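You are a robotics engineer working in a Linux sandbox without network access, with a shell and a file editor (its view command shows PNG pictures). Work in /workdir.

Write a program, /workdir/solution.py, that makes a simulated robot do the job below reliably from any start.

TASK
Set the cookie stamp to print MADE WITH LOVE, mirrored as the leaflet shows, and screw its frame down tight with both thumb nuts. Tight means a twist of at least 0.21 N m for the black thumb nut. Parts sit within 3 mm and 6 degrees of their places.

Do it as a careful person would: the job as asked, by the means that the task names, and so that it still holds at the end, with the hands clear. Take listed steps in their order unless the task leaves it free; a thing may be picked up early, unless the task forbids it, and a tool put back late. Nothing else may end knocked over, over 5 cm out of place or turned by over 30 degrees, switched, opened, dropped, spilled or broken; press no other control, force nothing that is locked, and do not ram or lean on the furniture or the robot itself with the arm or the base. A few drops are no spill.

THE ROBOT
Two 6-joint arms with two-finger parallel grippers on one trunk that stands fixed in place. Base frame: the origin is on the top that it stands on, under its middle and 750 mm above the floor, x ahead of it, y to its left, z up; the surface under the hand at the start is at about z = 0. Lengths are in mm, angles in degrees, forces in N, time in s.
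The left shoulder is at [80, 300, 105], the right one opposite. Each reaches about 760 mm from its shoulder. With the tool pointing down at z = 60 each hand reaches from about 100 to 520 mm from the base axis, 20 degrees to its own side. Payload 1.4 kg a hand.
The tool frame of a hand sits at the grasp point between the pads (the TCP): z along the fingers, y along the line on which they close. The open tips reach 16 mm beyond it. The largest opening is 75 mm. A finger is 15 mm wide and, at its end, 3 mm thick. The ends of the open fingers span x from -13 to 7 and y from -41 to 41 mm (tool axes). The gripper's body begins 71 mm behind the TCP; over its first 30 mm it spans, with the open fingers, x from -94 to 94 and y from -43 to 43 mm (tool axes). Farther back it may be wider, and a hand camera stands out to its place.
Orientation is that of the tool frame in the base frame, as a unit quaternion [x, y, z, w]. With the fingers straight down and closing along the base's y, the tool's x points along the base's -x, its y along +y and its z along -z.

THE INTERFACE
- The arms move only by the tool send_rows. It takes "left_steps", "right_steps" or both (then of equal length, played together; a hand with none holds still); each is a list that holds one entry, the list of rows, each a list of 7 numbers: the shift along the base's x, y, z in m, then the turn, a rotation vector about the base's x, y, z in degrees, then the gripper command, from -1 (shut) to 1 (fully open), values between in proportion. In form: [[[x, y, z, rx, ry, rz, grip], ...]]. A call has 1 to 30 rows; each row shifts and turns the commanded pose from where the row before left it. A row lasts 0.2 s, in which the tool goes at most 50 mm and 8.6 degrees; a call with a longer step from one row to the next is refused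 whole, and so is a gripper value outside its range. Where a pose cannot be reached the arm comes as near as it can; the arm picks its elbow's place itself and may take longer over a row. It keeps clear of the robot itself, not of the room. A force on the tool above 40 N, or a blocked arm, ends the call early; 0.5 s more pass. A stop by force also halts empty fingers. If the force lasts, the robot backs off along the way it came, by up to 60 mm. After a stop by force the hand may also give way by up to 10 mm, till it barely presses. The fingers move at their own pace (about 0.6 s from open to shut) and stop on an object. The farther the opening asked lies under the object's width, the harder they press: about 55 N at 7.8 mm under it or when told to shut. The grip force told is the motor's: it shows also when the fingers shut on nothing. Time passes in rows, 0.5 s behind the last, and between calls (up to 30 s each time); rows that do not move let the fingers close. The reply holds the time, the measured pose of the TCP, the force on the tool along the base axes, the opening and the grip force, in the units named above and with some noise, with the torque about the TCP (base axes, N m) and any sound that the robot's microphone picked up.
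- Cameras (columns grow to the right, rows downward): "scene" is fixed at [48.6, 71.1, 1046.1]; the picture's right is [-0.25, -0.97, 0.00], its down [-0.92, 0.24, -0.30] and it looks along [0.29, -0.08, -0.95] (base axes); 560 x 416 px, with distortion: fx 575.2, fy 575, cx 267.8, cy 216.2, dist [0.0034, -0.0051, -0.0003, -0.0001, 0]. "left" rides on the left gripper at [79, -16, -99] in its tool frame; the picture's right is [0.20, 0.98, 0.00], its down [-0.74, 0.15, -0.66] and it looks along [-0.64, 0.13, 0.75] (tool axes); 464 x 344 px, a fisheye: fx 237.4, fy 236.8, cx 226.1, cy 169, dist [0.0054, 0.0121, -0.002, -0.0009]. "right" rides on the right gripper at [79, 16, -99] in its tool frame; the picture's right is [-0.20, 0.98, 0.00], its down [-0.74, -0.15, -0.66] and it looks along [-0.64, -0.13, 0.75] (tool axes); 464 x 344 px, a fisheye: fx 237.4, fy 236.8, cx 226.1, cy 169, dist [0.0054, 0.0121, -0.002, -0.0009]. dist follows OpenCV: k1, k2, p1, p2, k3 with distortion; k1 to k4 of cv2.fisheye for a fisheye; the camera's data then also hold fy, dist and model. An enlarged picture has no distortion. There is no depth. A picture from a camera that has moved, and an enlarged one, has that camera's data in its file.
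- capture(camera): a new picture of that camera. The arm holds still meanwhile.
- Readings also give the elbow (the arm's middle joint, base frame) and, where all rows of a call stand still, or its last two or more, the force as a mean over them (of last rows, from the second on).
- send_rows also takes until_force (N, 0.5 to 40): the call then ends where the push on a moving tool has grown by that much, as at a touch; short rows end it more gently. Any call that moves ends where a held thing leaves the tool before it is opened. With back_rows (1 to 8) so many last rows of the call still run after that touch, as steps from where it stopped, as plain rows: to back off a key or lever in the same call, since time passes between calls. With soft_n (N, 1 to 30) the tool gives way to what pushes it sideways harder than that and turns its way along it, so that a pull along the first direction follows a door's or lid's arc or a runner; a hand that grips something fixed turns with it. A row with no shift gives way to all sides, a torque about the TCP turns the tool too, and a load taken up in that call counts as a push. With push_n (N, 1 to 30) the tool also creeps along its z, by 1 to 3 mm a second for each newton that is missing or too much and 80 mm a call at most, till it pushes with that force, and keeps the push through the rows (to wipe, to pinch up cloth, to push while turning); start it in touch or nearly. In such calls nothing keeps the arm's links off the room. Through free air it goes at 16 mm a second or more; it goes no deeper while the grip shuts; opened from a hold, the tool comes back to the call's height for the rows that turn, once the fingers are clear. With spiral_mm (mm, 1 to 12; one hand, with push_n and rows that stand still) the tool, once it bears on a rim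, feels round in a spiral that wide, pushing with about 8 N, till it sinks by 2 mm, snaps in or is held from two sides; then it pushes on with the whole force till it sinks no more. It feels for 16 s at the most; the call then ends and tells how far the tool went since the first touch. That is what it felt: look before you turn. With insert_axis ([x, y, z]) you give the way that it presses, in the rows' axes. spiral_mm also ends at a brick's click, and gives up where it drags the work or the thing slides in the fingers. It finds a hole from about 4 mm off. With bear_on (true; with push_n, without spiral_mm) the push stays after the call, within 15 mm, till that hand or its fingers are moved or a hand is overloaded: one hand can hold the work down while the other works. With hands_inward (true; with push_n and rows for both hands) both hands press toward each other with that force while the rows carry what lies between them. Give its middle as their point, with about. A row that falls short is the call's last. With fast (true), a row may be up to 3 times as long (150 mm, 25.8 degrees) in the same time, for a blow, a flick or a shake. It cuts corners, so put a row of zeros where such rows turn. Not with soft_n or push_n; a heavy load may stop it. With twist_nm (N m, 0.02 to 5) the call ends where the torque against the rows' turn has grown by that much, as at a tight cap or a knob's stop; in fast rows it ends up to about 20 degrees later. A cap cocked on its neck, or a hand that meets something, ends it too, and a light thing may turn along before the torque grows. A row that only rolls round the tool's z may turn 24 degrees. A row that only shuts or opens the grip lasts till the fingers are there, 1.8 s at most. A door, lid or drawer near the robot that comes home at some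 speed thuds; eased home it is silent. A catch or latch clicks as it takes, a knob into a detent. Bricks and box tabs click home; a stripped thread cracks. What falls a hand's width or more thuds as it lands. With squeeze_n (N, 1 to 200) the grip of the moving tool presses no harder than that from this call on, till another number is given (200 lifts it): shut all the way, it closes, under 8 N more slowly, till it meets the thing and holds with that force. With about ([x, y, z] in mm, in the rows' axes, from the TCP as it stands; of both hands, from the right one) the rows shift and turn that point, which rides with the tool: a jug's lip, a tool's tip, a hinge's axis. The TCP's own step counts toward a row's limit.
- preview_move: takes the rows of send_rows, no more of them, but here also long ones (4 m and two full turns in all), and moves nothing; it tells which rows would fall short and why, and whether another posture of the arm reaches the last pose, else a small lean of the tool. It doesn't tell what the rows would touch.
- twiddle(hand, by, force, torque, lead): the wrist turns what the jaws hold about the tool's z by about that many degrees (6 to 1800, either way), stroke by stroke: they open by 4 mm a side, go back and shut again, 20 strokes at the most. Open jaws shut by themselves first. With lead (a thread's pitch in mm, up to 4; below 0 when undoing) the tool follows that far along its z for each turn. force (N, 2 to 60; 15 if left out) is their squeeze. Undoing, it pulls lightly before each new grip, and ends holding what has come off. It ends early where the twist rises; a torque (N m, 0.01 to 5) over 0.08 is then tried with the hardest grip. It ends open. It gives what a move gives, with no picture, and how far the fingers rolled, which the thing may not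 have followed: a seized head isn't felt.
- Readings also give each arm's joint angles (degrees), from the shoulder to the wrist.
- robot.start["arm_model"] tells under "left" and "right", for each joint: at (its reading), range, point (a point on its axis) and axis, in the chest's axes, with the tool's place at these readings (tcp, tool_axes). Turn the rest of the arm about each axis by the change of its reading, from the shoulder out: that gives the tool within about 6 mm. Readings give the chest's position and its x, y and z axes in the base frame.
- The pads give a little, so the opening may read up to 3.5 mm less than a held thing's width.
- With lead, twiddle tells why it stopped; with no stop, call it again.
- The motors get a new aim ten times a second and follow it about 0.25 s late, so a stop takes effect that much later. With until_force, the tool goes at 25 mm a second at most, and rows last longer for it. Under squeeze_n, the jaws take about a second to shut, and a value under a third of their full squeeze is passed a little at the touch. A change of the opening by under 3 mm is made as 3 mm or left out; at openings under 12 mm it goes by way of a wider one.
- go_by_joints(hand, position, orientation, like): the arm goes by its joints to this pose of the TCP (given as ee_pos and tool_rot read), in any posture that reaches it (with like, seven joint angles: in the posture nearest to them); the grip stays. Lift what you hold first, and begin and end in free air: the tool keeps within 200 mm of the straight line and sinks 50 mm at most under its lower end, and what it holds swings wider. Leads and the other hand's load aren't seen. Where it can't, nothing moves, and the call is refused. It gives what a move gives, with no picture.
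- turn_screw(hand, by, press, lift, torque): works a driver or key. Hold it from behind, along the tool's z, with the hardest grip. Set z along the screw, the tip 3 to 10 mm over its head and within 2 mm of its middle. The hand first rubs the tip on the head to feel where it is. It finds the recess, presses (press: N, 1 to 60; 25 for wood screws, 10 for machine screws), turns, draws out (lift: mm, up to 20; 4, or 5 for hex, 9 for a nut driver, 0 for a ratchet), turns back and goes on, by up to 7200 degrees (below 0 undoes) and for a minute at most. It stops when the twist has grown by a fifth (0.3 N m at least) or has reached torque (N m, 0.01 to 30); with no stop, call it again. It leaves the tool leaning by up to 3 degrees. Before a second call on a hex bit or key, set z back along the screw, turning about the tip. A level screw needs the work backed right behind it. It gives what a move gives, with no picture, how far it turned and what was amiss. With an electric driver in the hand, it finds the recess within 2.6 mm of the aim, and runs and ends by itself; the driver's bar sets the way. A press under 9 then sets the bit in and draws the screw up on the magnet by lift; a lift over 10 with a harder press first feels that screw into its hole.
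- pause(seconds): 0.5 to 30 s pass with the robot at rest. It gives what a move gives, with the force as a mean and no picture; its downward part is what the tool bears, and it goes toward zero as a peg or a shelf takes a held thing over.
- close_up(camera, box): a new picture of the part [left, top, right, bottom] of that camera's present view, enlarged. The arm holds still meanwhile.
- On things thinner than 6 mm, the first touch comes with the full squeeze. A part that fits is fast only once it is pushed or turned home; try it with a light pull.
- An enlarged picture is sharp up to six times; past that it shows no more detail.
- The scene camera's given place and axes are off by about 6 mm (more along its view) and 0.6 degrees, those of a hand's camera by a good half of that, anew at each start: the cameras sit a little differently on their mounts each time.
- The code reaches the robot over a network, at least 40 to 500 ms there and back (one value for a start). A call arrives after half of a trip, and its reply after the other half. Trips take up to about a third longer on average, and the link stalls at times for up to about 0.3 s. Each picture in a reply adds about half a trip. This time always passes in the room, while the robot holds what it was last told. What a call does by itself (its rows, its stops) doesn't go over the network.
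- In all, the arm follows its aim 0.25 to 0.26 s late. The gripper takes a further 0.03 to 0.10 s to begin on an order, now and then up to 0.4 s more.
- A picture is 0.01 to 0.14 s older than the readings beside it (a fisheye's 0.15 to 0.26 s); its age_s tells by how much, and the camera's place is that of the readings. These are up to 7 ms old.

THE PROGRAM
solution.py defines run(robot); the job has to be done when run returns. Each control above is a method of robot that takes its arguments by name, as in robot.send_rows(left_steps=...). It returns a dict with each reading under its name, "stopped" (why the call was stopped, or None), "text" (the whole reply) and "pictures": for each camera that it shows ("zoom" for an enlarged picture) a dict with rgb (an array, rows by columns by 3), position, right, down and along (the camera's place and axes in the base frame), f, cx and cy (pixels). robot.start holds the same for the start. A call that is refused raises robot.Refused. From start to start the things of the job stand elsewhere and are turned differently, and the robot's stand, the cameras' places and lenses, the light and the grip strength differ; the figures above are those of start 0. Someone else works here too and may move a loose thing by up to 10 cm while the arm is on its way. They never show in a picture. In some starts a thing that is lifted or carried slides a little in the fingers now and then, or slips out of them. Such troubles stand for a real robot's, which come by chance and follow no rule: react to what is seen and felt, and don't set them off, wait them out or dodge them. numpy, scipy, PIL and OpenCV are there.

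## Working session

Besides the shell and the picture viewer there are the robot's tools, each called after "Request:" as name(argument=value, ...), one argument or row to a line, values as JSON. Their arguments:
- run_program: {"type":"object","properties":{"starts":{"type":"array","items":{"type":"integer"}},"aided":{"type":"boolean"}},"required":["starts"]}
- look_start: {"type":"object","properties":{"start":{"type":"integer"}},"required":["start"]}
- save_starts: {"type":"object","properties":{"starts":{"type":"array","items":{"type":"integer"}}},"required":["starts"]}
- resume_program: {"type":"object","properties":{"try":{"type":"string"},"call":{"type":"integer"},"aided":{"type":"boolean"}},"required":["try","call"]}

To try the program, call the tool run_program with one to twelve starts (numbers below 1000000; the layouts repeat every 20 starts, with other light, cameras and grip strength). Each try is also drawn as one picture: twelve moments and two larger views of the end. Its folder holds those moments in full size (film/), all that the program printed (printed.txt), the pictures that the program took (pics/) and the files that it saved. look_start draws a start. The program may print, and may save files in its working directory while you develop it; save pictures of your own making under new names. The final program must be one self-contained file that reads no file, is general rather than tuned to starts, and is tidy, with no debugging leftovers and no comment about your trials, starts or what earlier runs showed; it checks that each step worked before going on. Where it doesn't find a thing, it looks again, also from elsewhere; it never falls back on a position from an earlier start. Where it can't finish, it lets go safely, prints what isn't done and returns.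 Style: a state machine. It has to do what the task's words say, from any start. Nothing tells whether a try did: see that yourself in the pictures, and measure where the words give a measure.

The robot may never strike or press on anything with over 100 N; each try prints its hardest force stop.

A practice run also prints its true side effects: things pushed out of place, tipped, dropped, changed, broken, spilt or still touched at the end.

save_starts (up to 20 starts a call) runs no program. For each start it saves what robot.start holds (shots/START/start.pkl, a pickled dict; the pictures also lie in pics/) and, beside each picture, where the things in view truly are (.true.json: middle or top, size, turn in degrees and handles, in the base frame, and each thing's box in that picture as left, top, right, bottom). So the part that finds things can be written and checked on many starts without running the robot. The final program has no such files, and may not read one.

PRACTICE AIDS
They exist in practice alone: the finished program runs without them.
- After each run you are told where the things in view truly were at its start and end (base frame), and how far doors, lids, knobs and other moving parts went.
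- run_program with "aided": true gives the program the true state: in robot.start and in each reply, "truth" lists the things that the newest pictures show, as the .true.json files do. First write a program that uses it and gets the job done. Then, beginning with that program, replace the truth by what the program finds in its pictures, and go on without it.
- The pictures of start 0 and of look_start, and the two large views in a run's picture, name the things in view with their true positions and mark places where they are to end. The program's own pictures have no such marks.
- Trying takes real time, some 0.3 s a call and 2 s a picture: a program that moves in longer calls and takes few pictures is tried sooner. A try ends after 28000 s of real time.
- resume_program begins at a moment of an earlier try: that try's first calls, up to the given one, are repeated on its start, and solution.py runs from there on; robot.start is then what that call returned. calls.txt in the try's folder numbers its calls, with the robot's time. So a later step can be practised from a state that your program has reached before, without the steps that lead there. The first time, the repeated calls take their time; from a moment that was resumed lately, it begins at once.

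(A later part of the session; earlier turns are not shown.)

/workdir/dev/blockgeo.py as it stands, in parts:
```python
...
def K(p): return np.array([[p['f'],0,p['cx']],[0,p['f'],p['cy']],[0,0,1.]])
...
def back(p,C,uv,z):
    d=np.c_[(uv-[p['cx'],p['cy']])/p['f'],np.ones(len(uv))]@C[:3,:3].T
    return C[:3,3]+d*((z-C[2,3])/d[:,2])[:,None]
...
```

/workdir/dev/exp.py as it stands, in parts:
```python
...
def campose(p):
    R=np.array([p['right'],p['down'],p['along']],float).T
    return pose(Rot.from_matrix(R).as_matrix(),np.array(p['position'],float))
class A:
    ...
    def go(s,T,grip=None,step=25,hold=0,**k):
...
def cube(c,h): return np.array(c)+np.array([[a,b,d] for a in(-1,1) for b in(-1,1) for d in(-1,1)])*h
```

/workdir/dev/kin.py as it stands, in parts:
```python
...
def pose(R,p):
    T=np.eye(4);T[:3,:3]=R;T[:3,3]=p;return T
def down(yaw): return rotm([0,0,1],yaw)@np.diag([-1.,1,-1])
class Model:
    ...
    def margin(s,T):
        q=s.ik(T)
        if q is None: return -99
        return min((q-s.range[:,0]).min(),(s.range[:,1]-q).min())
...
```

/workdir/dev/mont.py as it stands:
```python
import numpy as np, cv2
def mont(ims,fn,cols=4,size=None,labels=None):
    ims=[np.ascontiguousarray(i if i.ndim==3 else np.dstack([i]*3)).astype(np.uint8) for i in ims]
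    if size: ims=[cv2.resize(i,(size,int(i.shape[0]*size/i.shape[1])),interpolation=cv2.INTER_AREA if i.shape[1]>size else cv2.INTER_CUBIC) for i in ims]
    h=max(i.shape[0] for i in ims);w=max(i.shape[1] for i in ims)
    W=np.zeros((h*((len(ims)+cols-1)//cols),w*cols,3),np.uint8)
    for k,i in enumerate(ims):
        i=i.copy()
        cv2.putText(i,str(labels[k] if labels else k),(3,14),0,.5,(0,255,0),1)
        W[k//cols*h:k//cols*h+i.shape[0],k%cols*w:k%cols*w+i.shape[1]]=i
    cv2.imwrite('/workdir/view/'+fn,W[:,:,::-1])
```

Request:
run_program(
  starts=[0,9,8],
  aided=true,
)

```text
start 0: the program ran to its end; ended at 144 s after 135 calls; force stops 0; side effects: none; picture: runs/005_start0/film.png
truly, at the start (base frame, mm): cookie stamp block middle [303.0, -115.0, 22.0], turned -80.0 degrees; letter m tile middle [292.0, 234.0, 16.0], turned 45.0 degrees; letter a tile middle [402.0, 35.0, 12.0], turned -114.0 degrees; letter d tile middle [380.0, 302.0, 16.0], turned 39.0 degrees; letter e tile middle [243.0, 278.0, 12.0], turned -104.0 degrees; letter m tile middle [356.0, 181.0, 16.0], turned 70.0 degrees; letter i tile middle [471.0, 60.0, 8.0], turned -96.0 degrees; letter t tile middle [280.0, 291.0, 16.0], turned -119.0 degrees; letter h tile middle [243.0, 154.0, 12.0], turned 169.0 degrees; letter l tile middle [410.0, 165.0, 16.0], turned -123.0 degrees; letter o tile middle [271.0, 190.0, 16.0], turned 89.0 degrees; letter v tile middle [339.0, 137.0, 16.0], turned 129.0 degrees; letter e tile middle [447.0, 263.0, 12.0], turned -88.0 degrees; fluted stamp frame middle [382.0, -365.0, 21.0], turned -90.0 degrees; black thumb nut middle [273.0, -378.0, 18.0], turned 142.0 degrees; black thumb nut middle [265.0, -436.0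, 18.0], turned -105.0 degrees
truly, at the end (base frame, mm): cookie stamp block middle [303.0, -115.0, 22.0], turned -80.0 degrees; letter m tile middle [292.0, 234.0, 16.0], turned 45.0 degrees; letter a tile middle [402.0, 35.0, 12.0], turned -114.0 degrees; letter d tile middle [380.0, 302.0, 16.0], turned 39.0 degrees; letter e tile middle [243.0, 278.0, 12.0], turned -104.0 degrees; letter m tile middle [356.0, 181.0, 16.0], turned 70.0 degrees; letter i tile middle [471.0, 60.0, 8.0], turned -96.0 degrees; letter t tile middle [280.0, 291.0, 16.0], turned -119.0 degrees; letter h tile middle [243.0, 154.0, 12.0], turned 169.0 degrees; letter l tile middle [410.0, 165.0, 16.0], turned -123.0 degrees; letter o tile middle [271.0, 190.0, 16.0], turned 89.0 degrees; letter v tile middle [339.0, 137.0, 16.0], turned 129.0 degrees; letter e tile middle [447.0, 263.0, 12.0], turned -88.0 degrees; fluted stamp frame middle [382.0, -365.0, 21.0], turned -90.0 degrees; black thumb nut middle [273.0, -378.0, 18.0], turned 142.0 degrees; black thumb nut middle [265.0, -436.0, 18.0], turned -105.0 degrees
skip letter i tile -55
skip letter i tile 0
skip letter i tile 55
!! None ['left hand out of reach, approached as far as the arm can: row 2 (row 2: joint 6 at its end (1 is at the shoulder); short by 1.0 mm and 3.0 degrees)']
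!! None ['left hand out of reach, approached as far as the arm can: row 1 (row 1: joint 6 at its end (1 is at the shoulder); short by 15.0 mm and 8.0 degrees)']
!! None ['left hand out of reach, approached as far as the arm can: row 1 (row 1: joint 6 at its end (1 is at the shoulder); short by 4.0 mm and 8.0 degrees)']
!! None ['left hand out of reach, approached as far as the arm can: row 6 (row 6: joint 4 at its end (1 is at the shoulder); short by 1.0 mm and 8.0 degrees)']
!! None ['left hand out of reach, approached as far as the arm can: row 2 (row 2: joint 4 at its end (1 is at the shoulder); short by 3.0 mm and 8.0 degrees)']
!! None ['left hand out of reach, approached as far as the arm can: row 1 (row 1: joint 4 at its end (1 is at the shoulder); short by 2.0 mm and 3.0 degrees)']
!! None ['left hand out of reach, approached as far as the arm can: row 1 (row 1: joint 4 at its end (1 is at the shoulder); short by 3.0 mm and 4.0 degrees)']
!! None ['right hand out of reach, approached as far as the arm can: row 3 (row 3: the arm would meet the other arm; short by 3.0 mm and 4.0 degrees)']
!! None ['right hand out of reach, approached as far as the arm can: row 4 (row 4: joint 6 at its end (1 is at the shoulder); short by 3.0 mm and 7.0 degrees)']
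!! None ['right hand out of reach, approached as far as the arm can: row 13 (row 13: joint 6 at its end (1 is at the shoulder); short by 2.0 mm and 7.0 degrees)']

start 9: the program ran to its end; ended at 186 s after 126 calls; force stops 0; side effects: none; picture: runs/005_start9/film.png
truly, at the start (base frame, mm): cookie stamp block middle [291.0, -64.0, 22.0], turned -155.0 degrees; letter m tile middle [447.0, 363.0, 12.0], turned 119.0 degrees; letter a tile middle [287.0, 247.0, 16.0], turned 85.0 degrees; letter d tile middle [296.0, 316.0, 16.0], turned -100.0 degrees; letter e tile middle [259.0, 383.0, 12.0], turned -58.0 degrees; letter m tile middle [243.0, 178.0, 12.0], turned -1.0 degrees; letter i tile middle [242.0, 144.0, 12.0], turned -82.0 degrees; letter t tile middle [382.0, 192.0, 16.0], turned -113.0 degrees; letter h tile middle [353.0, 297.0, 16.0], turned -31.0 degrees; letter l tile middle [448.0, 181.0, 12.0], turned -1.0 degrees; letter o tile middle [402.0, 232.0, 16.0], turned -113.0 degrees; letter v tile middle [369.0, 85.0, 12.0], turned -96.0 degrees; letter e tile middle [249.0, 94.0, 12.0], turned -139.0 degrees; fluted stamp frame middle [389.0, -313.0, 21.0], turned -88.0 degrees; black thumb nut middle [271.0, -194.0, 12.0], turned 2.0 degrees; black thumb nut middle [270.0, -397.0, 18.0], turned 33.0 degrees
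truly, at the end (base frame, mm): cookie stamp block middle [291.0, -64.0, 22.0], turned -155.0 degrees; letter m tile middle [447.0, 363.0, 12.0], turned 119.0 degrees; letter a tile middle [287.0, 247.0, 16.0], turned 85.0 degrees; letter d tile middle [296.0, 316.0, 16.0], turned -100.0 degrees; letter e tile middle [259.0, 383.0, 12.0], turned -58.0 degrees; letter m tile middle [243.0, 178.0, 12.0], turned -1.0 degrees; letter i tile middle [242.0, 144.0, 12.0], turned -82.0 degrees; letter t tile middle [382.0, 192.0, 16.0], turned -113.0 degrees; letter h tile middle [353.0, 297.0, 16.0], turned -31.0 degrees; letter l tile middle [448.0, 181.0, 12.0], turned -1.0 degrees; letter o tile middle [402.0, 232.0, 16.0], turned -113.0 degrees; letter v tile middle [369.0, 85.0, 12.0], turned -96.0 degrees; letter e tile middle [249.0, 94.0, 12.0], turned -139.0 degrees; fluted stamp frame middle [389.0, -313.0, 21.0], turned -88.0 degrees; black thumb nut middle [271.0, -194.0, 12.0], turned 2.0 degrees; black thumb nut middle [285.0, -307.0, 18.0], turned 32.0 degrees

start 8: the program ran to its end; ended at 233 s after 155 calls; force stops 0; side effects: none; picture: runs/005_start8/film.png
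truly, at the start (base frame, mm): cookie stamp block middle [311.0, 5.0, 22.0], turned -166.0 degrees; letter m tile middle [497.0, 244.0, 12.0], turned -150.0 degrees; letter a tile middle [345.0, 334.0, 16.0], turned -90.0 degrees; letter d tile middle [515.0, 322.0, 9.0], turned 173.0 degrees; letter e tile middle [343.0, 401.0, 16.0], turned 25.0 degrees; letter m tile middle [364.0, 108.0, 8.0], turned 173.0 degrees; letter i tile middle [420.0, 137.0, 12.0], turned -179.0 degrees; letter t tile middle [456.0, 279.0, 16.0], turned 140.0 degrees; letter h tile middle [335.0, 228.0, 16.0], turned 48.0 degrees; letter l tile middle [443.0, 386.0, 16.0], turned -22.0 degrees; letter o tile middle [394.0, 298.0, 16.0], turned -134.0 degrees; letter v tile middle [495.0, 157.0, 12.0], turned 31.0 degrees; letter e tile middle [292.0, 350.0, 12.0], turned 70.0 degrees; fluted stamp frame middle [428.0, -285.0, 21.0], turned -96.0 degrees; black thumb nut middle [284.0, -209.0, 8.0], turned -109.0 degrees; black thumb nut middle [339.0, -323.0, 18.0], turned 94.0 degrees
truly, at the end (base frame, mm): cookie stamp block middle [311.0, 5.0, 22.0], turned -166.0 degrees; letter m tile middle [497.0, 244.0, 12.0], turned -150.0 degrees; letter a tile middle [345.0, 334.0, 16.0], turned -90.0 degrees; letter d tile middle [515.0, 322.0, 9.0], turned 173.0 degrees; letter e tile middle [343.0, 401.0, 16.0], turned 25.0 degrees; letter m tile middle [364.0, 108.0, 8.0], turned 173.0 degrees; letter i tile middle [420.0, 137.0, 12.0], turned -179.0 degrees; letter t tile middle [456.0, 279.0, 16.0], turned 140.0 degrees; letter h tile middle [335.0, 228.0, 16.0], turned 48.0 degrees; letter l tile middle [443.0, 386.0, 16.0], turned -22.0 degrees; letter o tile middle [394.0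, 298.0, 16.0], turned -134.0 degrees; letter v tile middle [495.0, 157.0, 12.0], turned 31.0 degrees; letter e tile middle [292.0, 350.0, 12.0], turned 70.0 degrees; fluted stamp frame middle [428.0, -285.0, 21.0], turned -96.0 degrees; black thumb nut middle [284.0, -209.0, 8.0], turned -109.0 degrees; black thumb nut middle [339.0, -323.0, 18.0], turned 94.0 degrees
!! None ['left hand out of reach, approached as far as the arm can: row 5 (row 5: joint 4 at its end (1 is at the shoulder); short by 2.0 mm and 4.0 degrees)']
skip letter d tile 0
!! None ['left hand out of reach, approached as far as the arm can: row 2 (row 2: joint 4 at its end (1 is at the shoulder); short by 3.0 mm and 8.0 degrees)']
!! None ['left hand out of reach, approached as far as the arm can: row 2 (row 2: joint 4 at its end (1 is at the shoulder); short by 2.0 mm and 8.0 degrees)']
!! None ['left hand out of reach, approached as far as the arm can: row 11 (row 11: joint 6 at its end (1 is at the shoulder); short by 3.0 mm and 3.0 degrees)']
!! None ['left hand out of reach, approached as far as the arm can: row 1 (row 1: joint 6 at its end (1 is at the shoulder); short by 3.0 mm and 8.0 degrees)']
!! None ['left hand out of reach, approached as far as the arm can: row 14 (row 14: joint 6 at its end (1 is at the shoulder); short by 2.0 mm and 5.0 degrees)']
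skip stud -70
skip stud 70
```

```bash
cd /workdir && python3 - <<'EOF'
import sys,pickle; sys.path.insert(0,'/workdir/dev')
from mont import *
ims=[];lab=[]
for run in ['005_start0','005_start8']:
    d=pickle.load(open(f'/workdir/runs/{run}/left.pkl','rb'))
    for i,p in enumerate(d['pics']):
        if 'tile' in p['tag']: ims.append(p['pic']['rgb']);lab.append(f"{run[-1]}:{i} f{p['pic']['f']:.0f}")
mont(ims,'a.png',6,290,lab)
d=pickle.load(open(f'/workdir/runs/005_start8/left.pkl','rb'))
mont([d['pics'][i]['pic']['rgb'] for i in [0,1,7,10,11,12,13,14]],'b.png',4,400)
EOF
```

```text
(no output)
```

View /workdir/view/a.png

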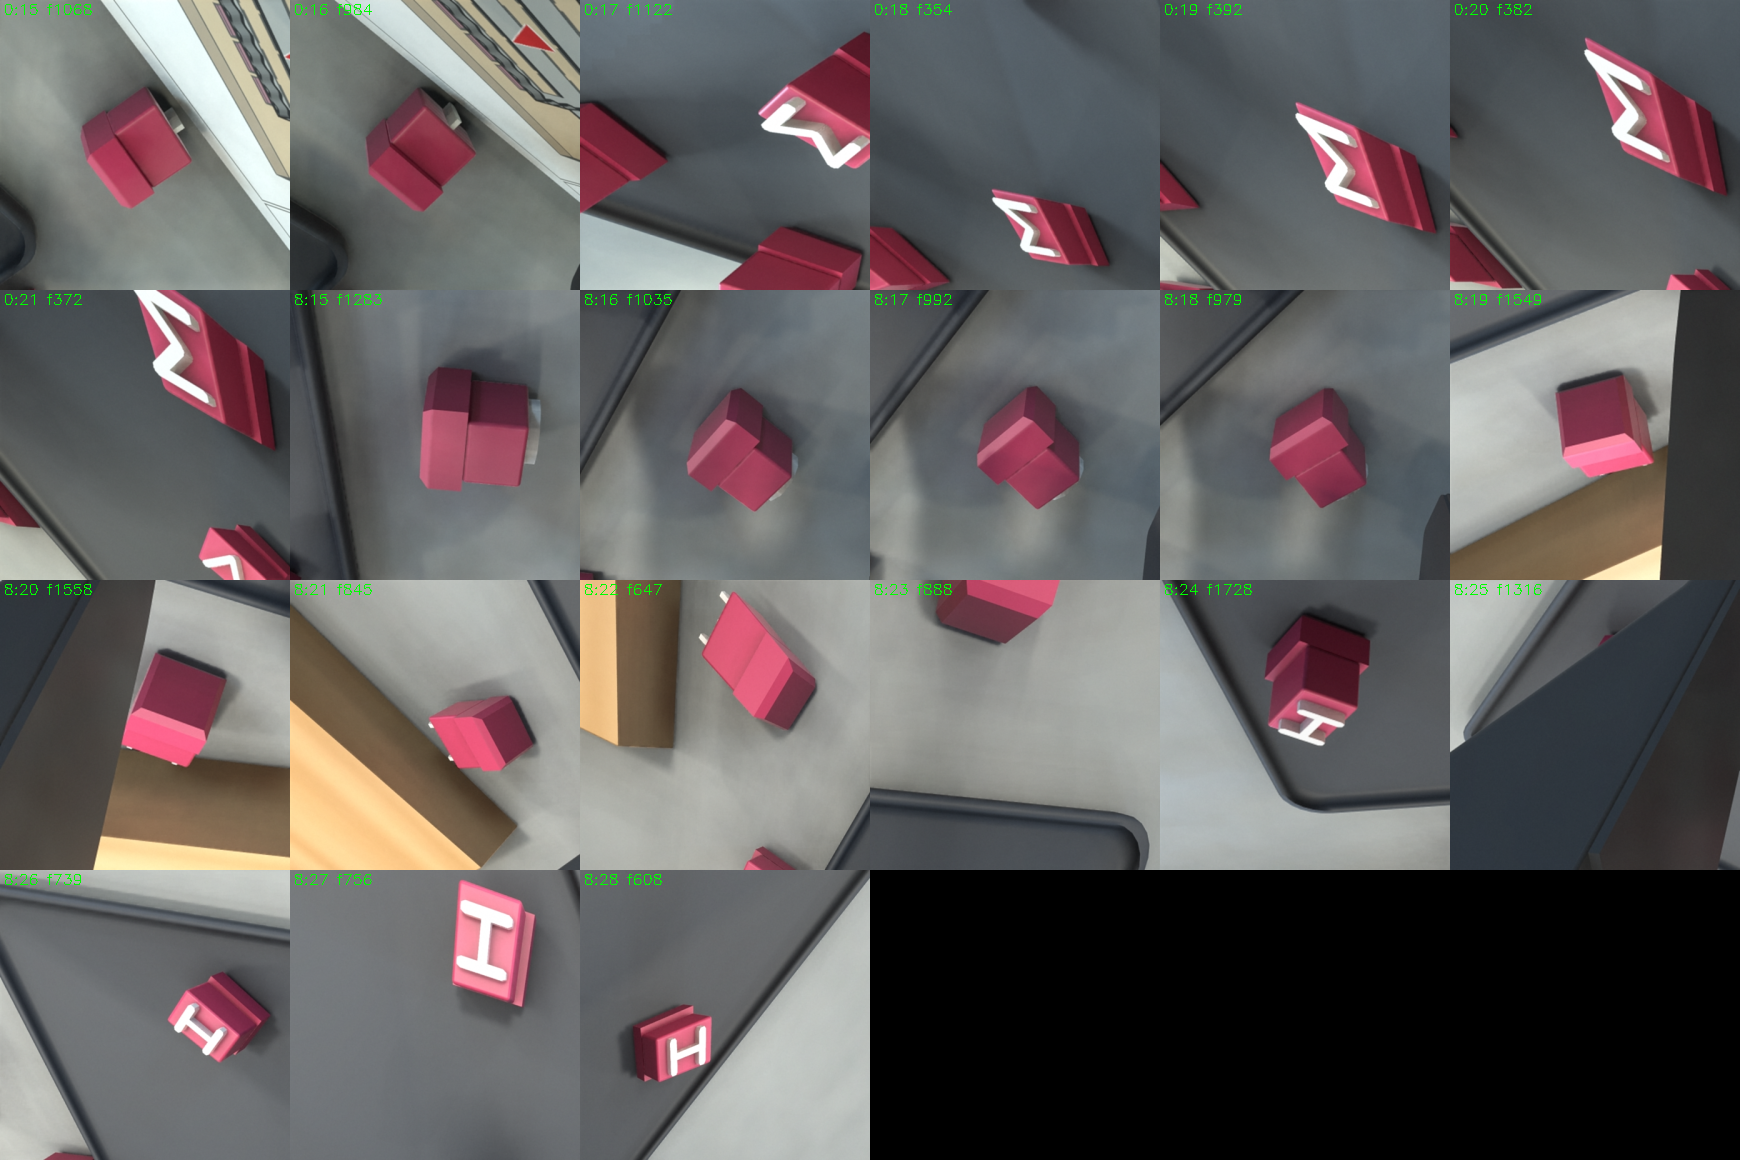

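View /workdir/view/b.png

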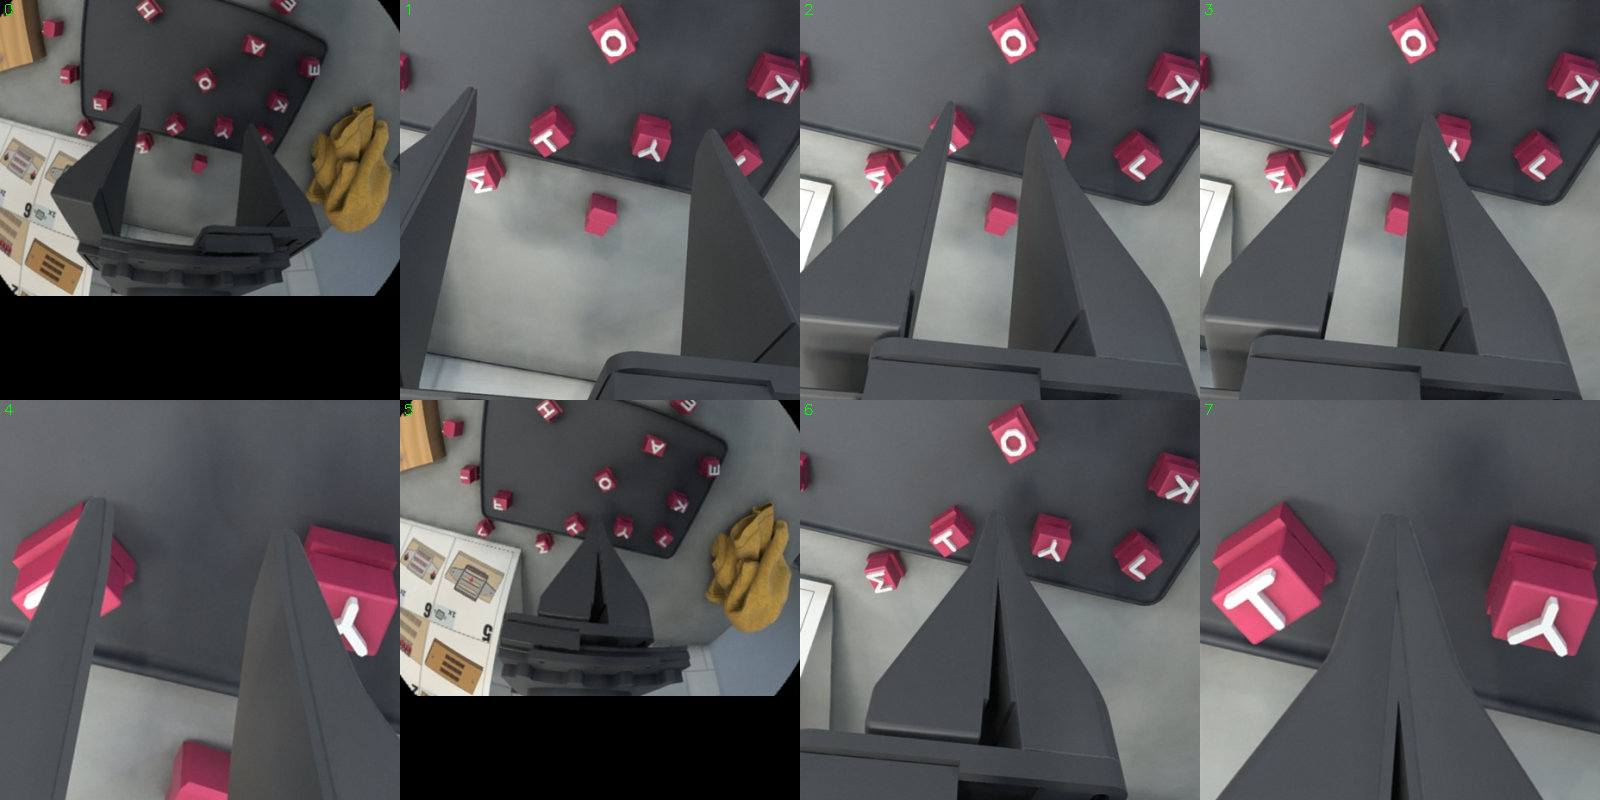

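```bash
cd /workdir && python3 - <<'EOF'
import sys,pickle; sys.path.insert(0,'/workdir/dev')
from mont import *
ims=[];lab=[]
for run in ['005_start0','005_start9','005_start8']:
    d=pickle.load(open(f'/workdir/runs/{run}/right.pkl','rb'))
    for i,p in enumerate(d['pics']):
        if isinstance(p['tag'],str): ims.append(p['pic']['rgb']);lab.append(f"{run[-1]}:{i} f{p['pic']['f']:.0f}")
mont(ims,'a.png',8,220,lab)
d=pickle.load(open(f'/workdir/runs/005_start8/left.pkl','rb'))
mont([d['pics'][i]['pic']['rgb'] for i in [15,24]],'b.png',2,928)
EOF
```

```text
(no output)
```

View /workdir/view/a.png

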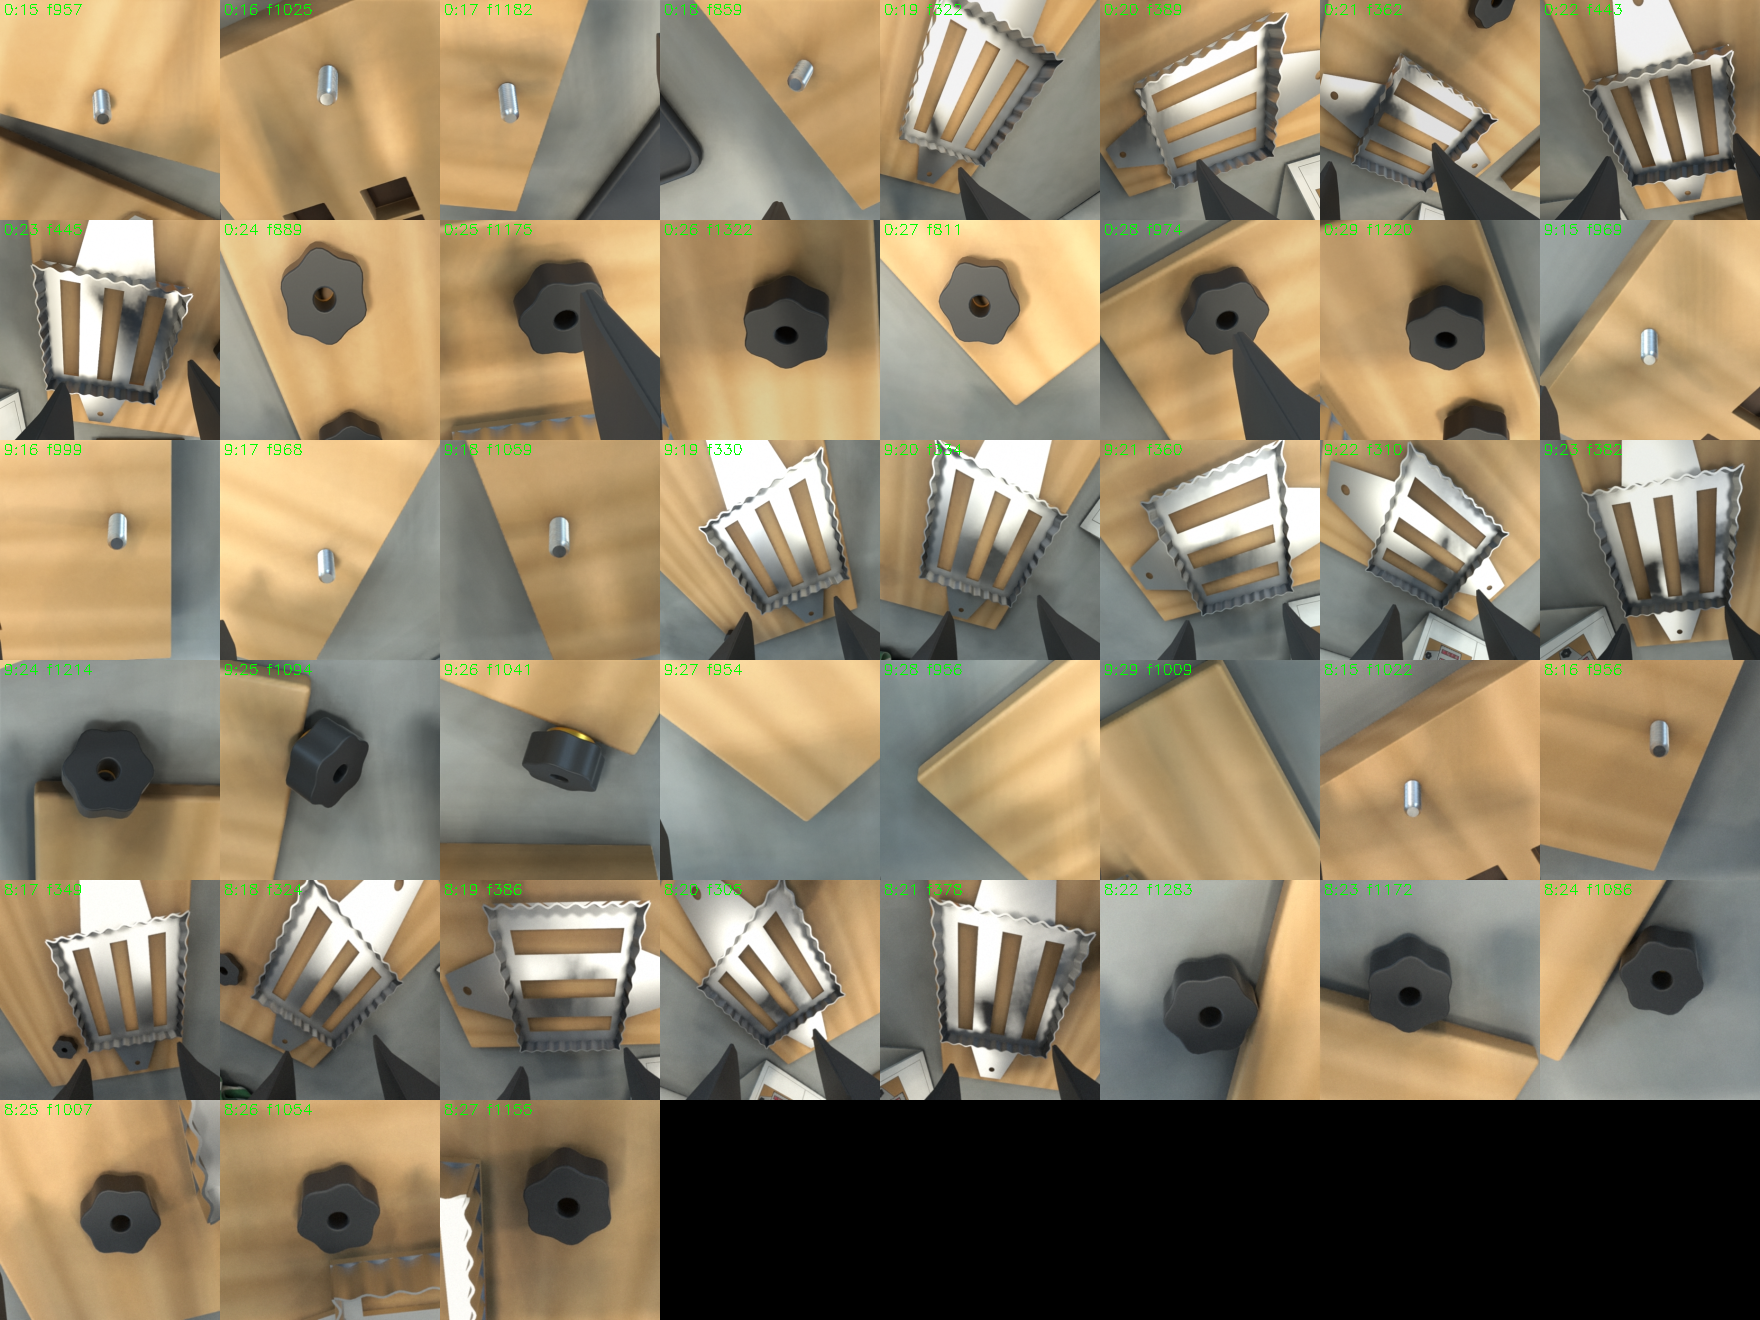

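View /workdir/view/b.png

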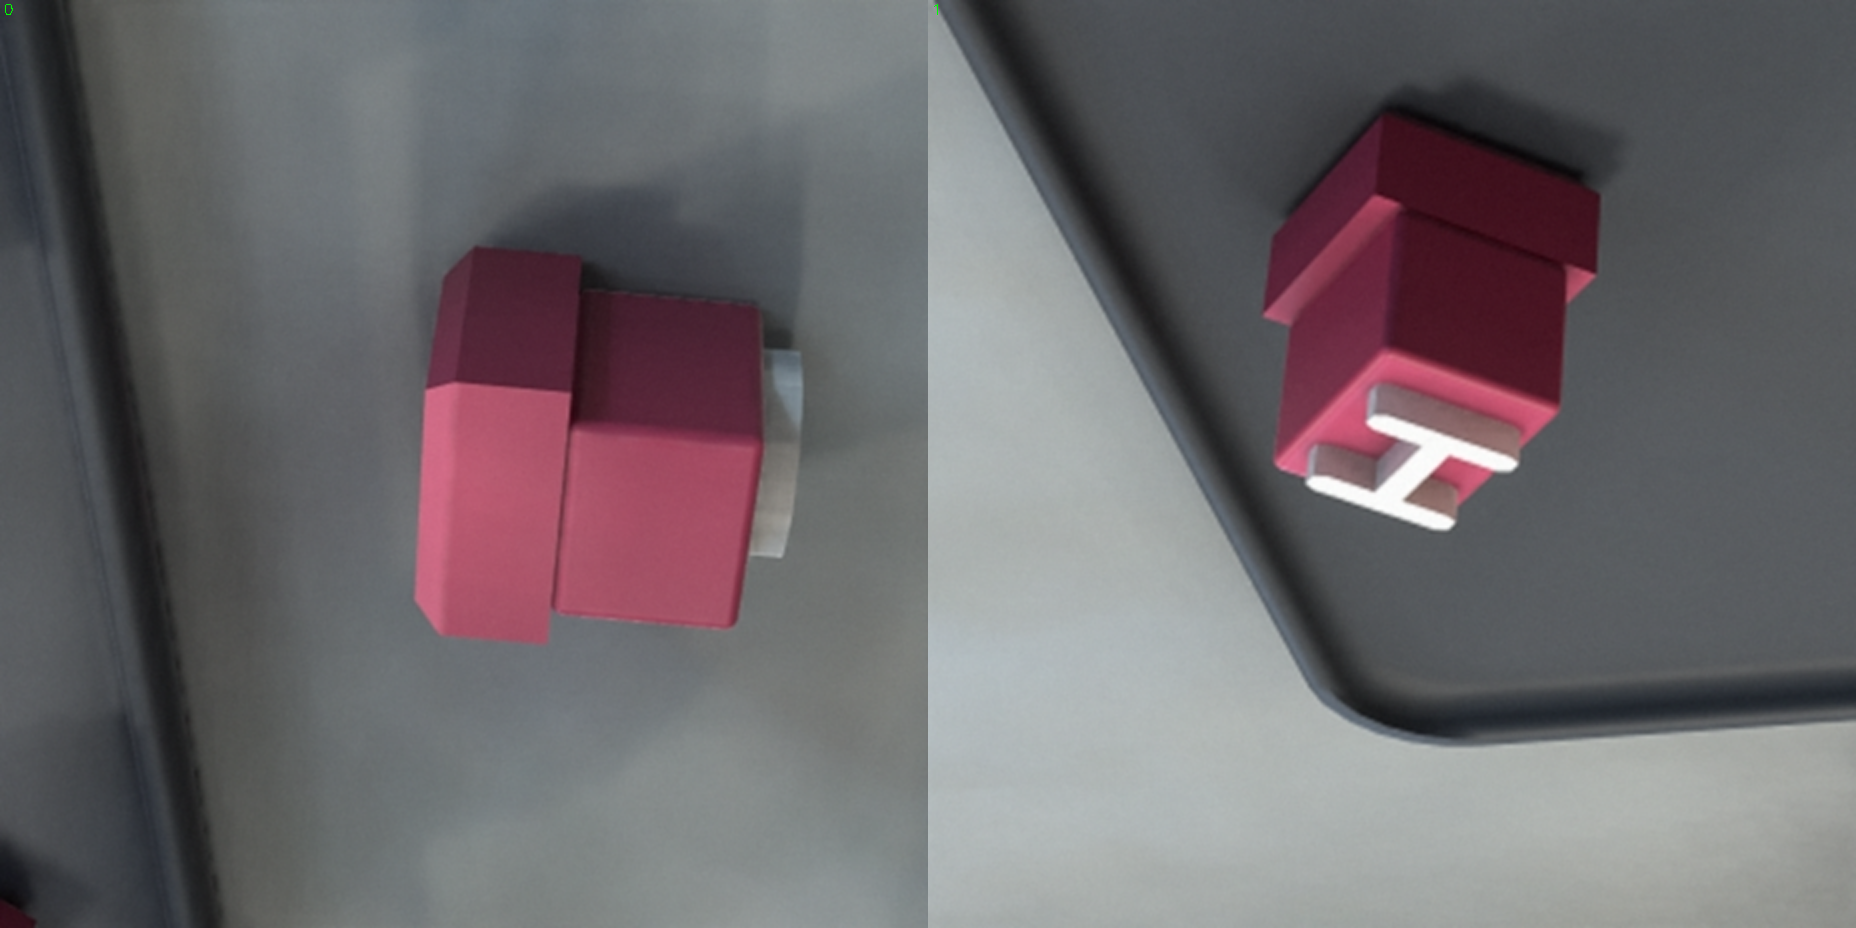

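```bash
cd /workdir
cat > solution.py <<'EOF'
import sys
sys.path.insert(0,'/workdir/dev')
from exp import *
def run(robot):
    sc=robot.start['pictures']['scene'];C=campose(sc)
    side='right' if C[1,3]<0 else 'left';sg=-1 if side=='right' else 1
    a=A(robot,side);out=[]
    def shot(c,h,tag):
        P=(cube(c,h)-C[:3,3])@C[:3,:3];u=P[:,:2]/P[:,2:]*sc['f']+[sc['cx'],sc['cy']]
        lo=np.clip(u.min(0),0,[540,400]);hi=np.clip(u.max(0),20,[560,416])
        r=robot.close_up(camera='scene',box=[int(lo[0]),int(lo[1]),int(hi[0]),int(hi[1])])
        out.append(dict(pic=r['pictures']['zoom'],T=a.T,tag=tag))
    p=np.array([330,sg*420,110.]) if side=='right' else np.array([300,330,110.])
    v=np.degrees(np.arctan2(*(p-C[:3,3])[1::-1]))
    for yaw in [v-90,v,v+90,v+180]:
        yaw=(yaw+180)%360-180
        T=pose(down(yaw),p)
        if a.M.margin(T)<1: continue
        U=pose(down(0),p);a.go(U);a.go(T,hold=3)
        shot(p+[0,0,50],90,yaw-v);shot(p+[0,0,5],30,yaw-v)
    pickle.dump(out,open('grip.pkl','wb'))
EOF
```

```text
(no output)
```

Request:
run_program(
  starts=[17],
)

```text
start 17: the program ran to its end; ended at 11 s after 8 calls; force stops 0; side effects: none; picture: runs/006_start17/film.png
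truly, at the start (base frame, mm): cookie stamp block middle [321.0, 36.0, 22.0], turned -3.0 degrees; letter m tile middle [445.0, 285.0, 16.0], turned -90.0 degrees; letter a tile middle [378.0, 304.0, 16.0], turned -4.0 degrees; letter d tile middle [498.0, 385.0, 12.0], turned -88.0 degrees; letter e tile middle [404.0, 195.0, 16.0], turned -138.0 degrees; letter m tile middle [295.0, 334.0, 12.0], turned -87.0 degrees; letter i tile middle [329.0, 139.0, 12.0], turned -85.0 degrees; letter t tile middle [293.0, 283.0, 12.0], turned -129.0 degrees; letter h tile middle [473.0, 431.0, 12.0], turned 100.0 degrees; letter l tile middle [343.0, 407.0, 16.0], turned -94.0 degrees; letter o tile middle [292.0, 241.0, 12.0], turned 11.0 degrees; letter v tile middle [367.0, 186.0, 16.0], turned -157.0 degrees; letter e tile middle [330.0, 202.0, 16.0], turned 10.0 degrees; fluted stamp frame middle [438.0, -258.0, 21.0], turned -93.0 degrees; black thumb nut middle [309.0, -195.0, 18.0], turned -128.0 degrees; black thumb nut middle [320.0, -359.0, 18.0], turned -110.0 degrees
truly, at the end (base frame, mm): cookie stamp block middle [321.0, 36.0, 22.0], turned -3.0 degrees; letter m tile middle [445.0, 285.0, 16.0], turned -90.0 degrees; letter a tile middle [378.0, 304.0, 16.0], turned -4.0 degrees; letter d tile middle [498.0, 385.0, 12.0], turned -88.0 degrees; letter e tile middle [404.0, 195.0, 16.0], turned -138.0 degrees; letter m tile middle [295.0, 334.0, 12.0], turned -87.0 degrees; letter i tile middle [329.0, 139.0, 12.0], turned -85.0 degrees; letter t tile middle [293.0, 283.0, 12.0], turned -129.0 degrees; letter h tile middle [473.0, 431.0, 12.0], turned 100.0 degrees; letter l tile middle [343.0, 407.0, 16.0], turned -94.0 degrees; letter o tile middle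 [292.0, 241.0, 12.0], turned 11.0 degrees; letter v tile middle [367.0, 186.0, 16.0], turned -157.0 degrees; letter e tile middle [330.0, 202.0, 16.0], turned 10.0 degrees; fluted stamp frame middle [438.0, -258.0, 21.0], turned -93.0 degrees; black thumb nut middle [309.0, -195.0, 18.0], turned -128.0 degrees; black thumb nut middle [320.0, -359.0, 18.0], turned -110.0 degrees
```

```bash
cd /workdir && python3 - <<'EOF'
import sys,pickle; sys.path.insert(0,'/workdir/dev')
from mont import *
from exp import *
d=pickle.load(open('/workdir/runs/006_start17/grip.pkl','rb'))
ims=[]
for k,e in enumerate(d):
    p=e['pic'];C=campose(p);T=e['T'];im=p['rgb'].copy()
    v=(T[:3,3]-C[:3,3])@T[:3,:3];ax=0 if abs(v[1])>abs(v[0]) else 1
    # rectify on tool plane
    sc=2.2 if k%2==0 else 7
    u,w=np.meshgrid(np.arange(560),np.arange(500));z0=-170 if k%2==0 else -45
    P=np.zeros(u.shape+(3,));P[...,ax]=(u-280)/sc;P[...,2]=w/sc+z0
    Q=(P@T[:3,:3].T+T[:3,3]-C[:3,3])@C[:3,:3]
    im=cv2.remap(im,(Q[...,0]/Q[...,2]*p['f']+p['cx']).astype('f4'),(Q[...,1]/Q[...,2]*p['f']+p['cy']).astype('f4'),cv2.INTER_CUBIC)
    im=(255*(im/255.)**.6).astype(np.uint8)
    st=20 if k%2==0 else 10
    for x in range(-120,121,st):
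        for z in range(-160,41,st): cv2.circle(im,(int(280+x*sc),int((z-z0)*sc)),3 if x==z==0 else 1,(255,255,0),-1)
    ims.append(im);print(e['tag'],'xyz'[ax],v)
mont(ims,'a.png',2)
EOF
```

```text
-90.0 x [-15.19 683.57 231.42]
-90.0 x [-15.19 683.57 231.42]
-1.0658141036401503e-14 y [-682.77    4.19  231.99]
-1.0658141036401503e-14 y [-682.77    4.19  231.99]
```

View /workdir/view/a.png

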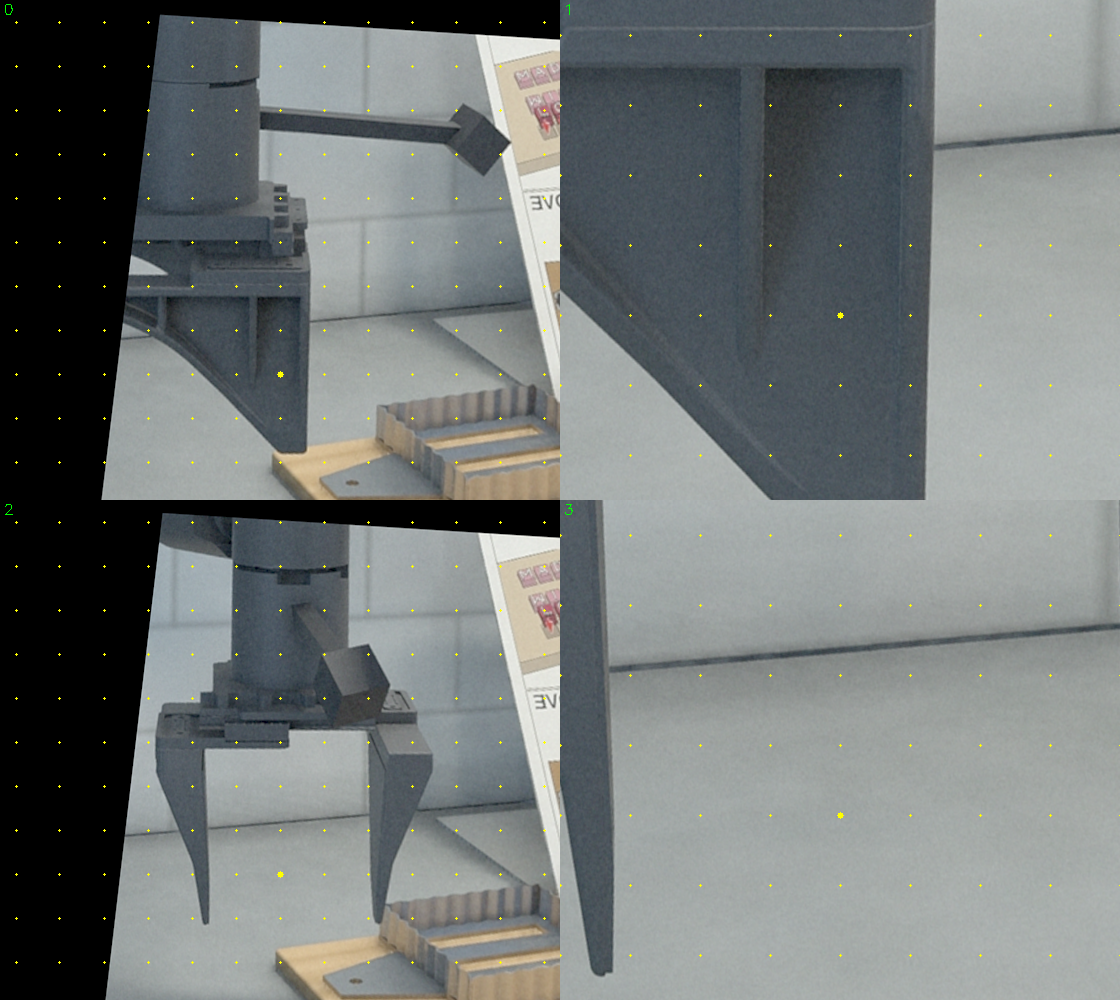

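```bash
cd /workdir
cd dev && python3 - <<'EOF'
from blockgeo import *
st=pickle.load(open('/workdir/shots/0/start.pkl','rb'));p=st['pictures']['scene'];C=campose(p)
b=back(p,C,np.array([[541,541],[1163,399],[0,375],[430,280],[1500,25]])/3-.33,0);print(b)
for z in range(150,300,20): print(z,back(p,C,np.array([[409,102.]])/3-.33,z))
def se3(v): return pose(Rot.from_rotvec(np.radians(v[3:6])).as_matrix(),v[:3])
d=pickle.load(open('/workdir/runs/005_start8/left.pkl','rb'))
def pts(x):
    c,cz,h1,hx,hy,h2=x
    A=[((455,382),(-9,9,cz)),((571,392),(-9,9,h1)),((548,644),(-9,-9,h1)),((443,635),(-9,-9,cz)),((427,389),(c-9,9-c,0)),((415,600),(c-9,c-9,0)),((477,246),(9,9,cz)),((581,256),(9,9,h1)),((444,277),(9-c,9-c,0)),((573,425),(-hx,hy,h1)),((763,436),(-hx,hy,h2)),((738,630),(-hx,-hy,h2)),((554,614),(-hx,-hy,h1)),((762,302),(hx,hy,h2))]
    B=[((457,113),(9,9,cz)),((452,195),(9,9,h1)),((672,194),(9,-9,cz)),((668,272),(9,-9,h1)),((344,239),(-9,9,cz)),((336,315),(-9,9,h1)),((460,352),(hx,hy,h2)),((634,404),(hx,-hy,h2)),((345,467),(-hx,hy,h2))]
    return A,B
ps=[d['pics'][i]['pic'] for i in (15,24)]
x0=[2,2,10,9,7,22];T0=[]
for S,p in zip(pts(x0),ps):
    ok,rv,tv=cv2.solvePnP(np.array([s[1] for s in S],float),np.array([s[0] for s in S])/2-.25,K(p),None,flags=cv2.SOLVEPNP_SQPNP);T0.append(pose(cv2.Rodrigues(rv)[0],tv[:,0]))
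def res(x):
    o=[]
    for k,(S,p) in enumerate(zip(pts(x[:6]),ps)):
        T=T0[k]@se3(x[6+6*k:12+6*k]);P=np.array([s[1] for s in S],float)@T[:3,:3].T+T[:3,3]
        o.append((P[:,:2]/P[:,2:]*p['f']+[p['cx'],p['cy']]-(np.array([s[0] for s in S])/2-.25)).ravel())
    return np.concatenate(o)
s=least_squares(res,np.r_[x0,np.zeros(12)]);print(s.x[:6],s.fun.std())
T=T0[1]@se3(s.x[12:18]);Ci=np.linalg.inv(T);p=ps[1]
for z in (23.5,24,24.5): print(z,back(p,Ci,np.array([[440,415],[590,468],[379,479],[527,525]])/2-.25,z)[:,:2].ravel())
EOF
```

```text
[[ 485.35  135.1     0.  ]
 [ 481.17 -287.43    0.  ]
 [ 692.59  461.77    0.  ]
 [ 691.26  169.4     0.  ]
 [ 702.55 -613.99    0.  ]]
150 [[721.96 145.04 150.  ]]
170 [[706.93 143.39 170.  ]]
190 [[691.9  141.74 190.  ]]
210 [[676.87 140.09 210.  ]]
230 [[661.85 138.44 230.  ]]
250 [[646.82 136.79 250.  ]]
270 [[631.79 135.14 270.  ]]
290 [[616.76 133.49 290.  ]]
[ 1.51  1.91  8.9   8.85  6.86 20.87] 0.78797876789427
23.5 [ 4.49  6.03  4.14 -6.   -5.18  5.85 -4.96 -5.92]
24 [ 5.22  6.37  4.87 -5.62 -4.42  6.18 -4.19 -5.54]
24.5 [ 5.94  6.7   5.6  -5.24 -3.65  6.52 -3.43 -5.16]
```

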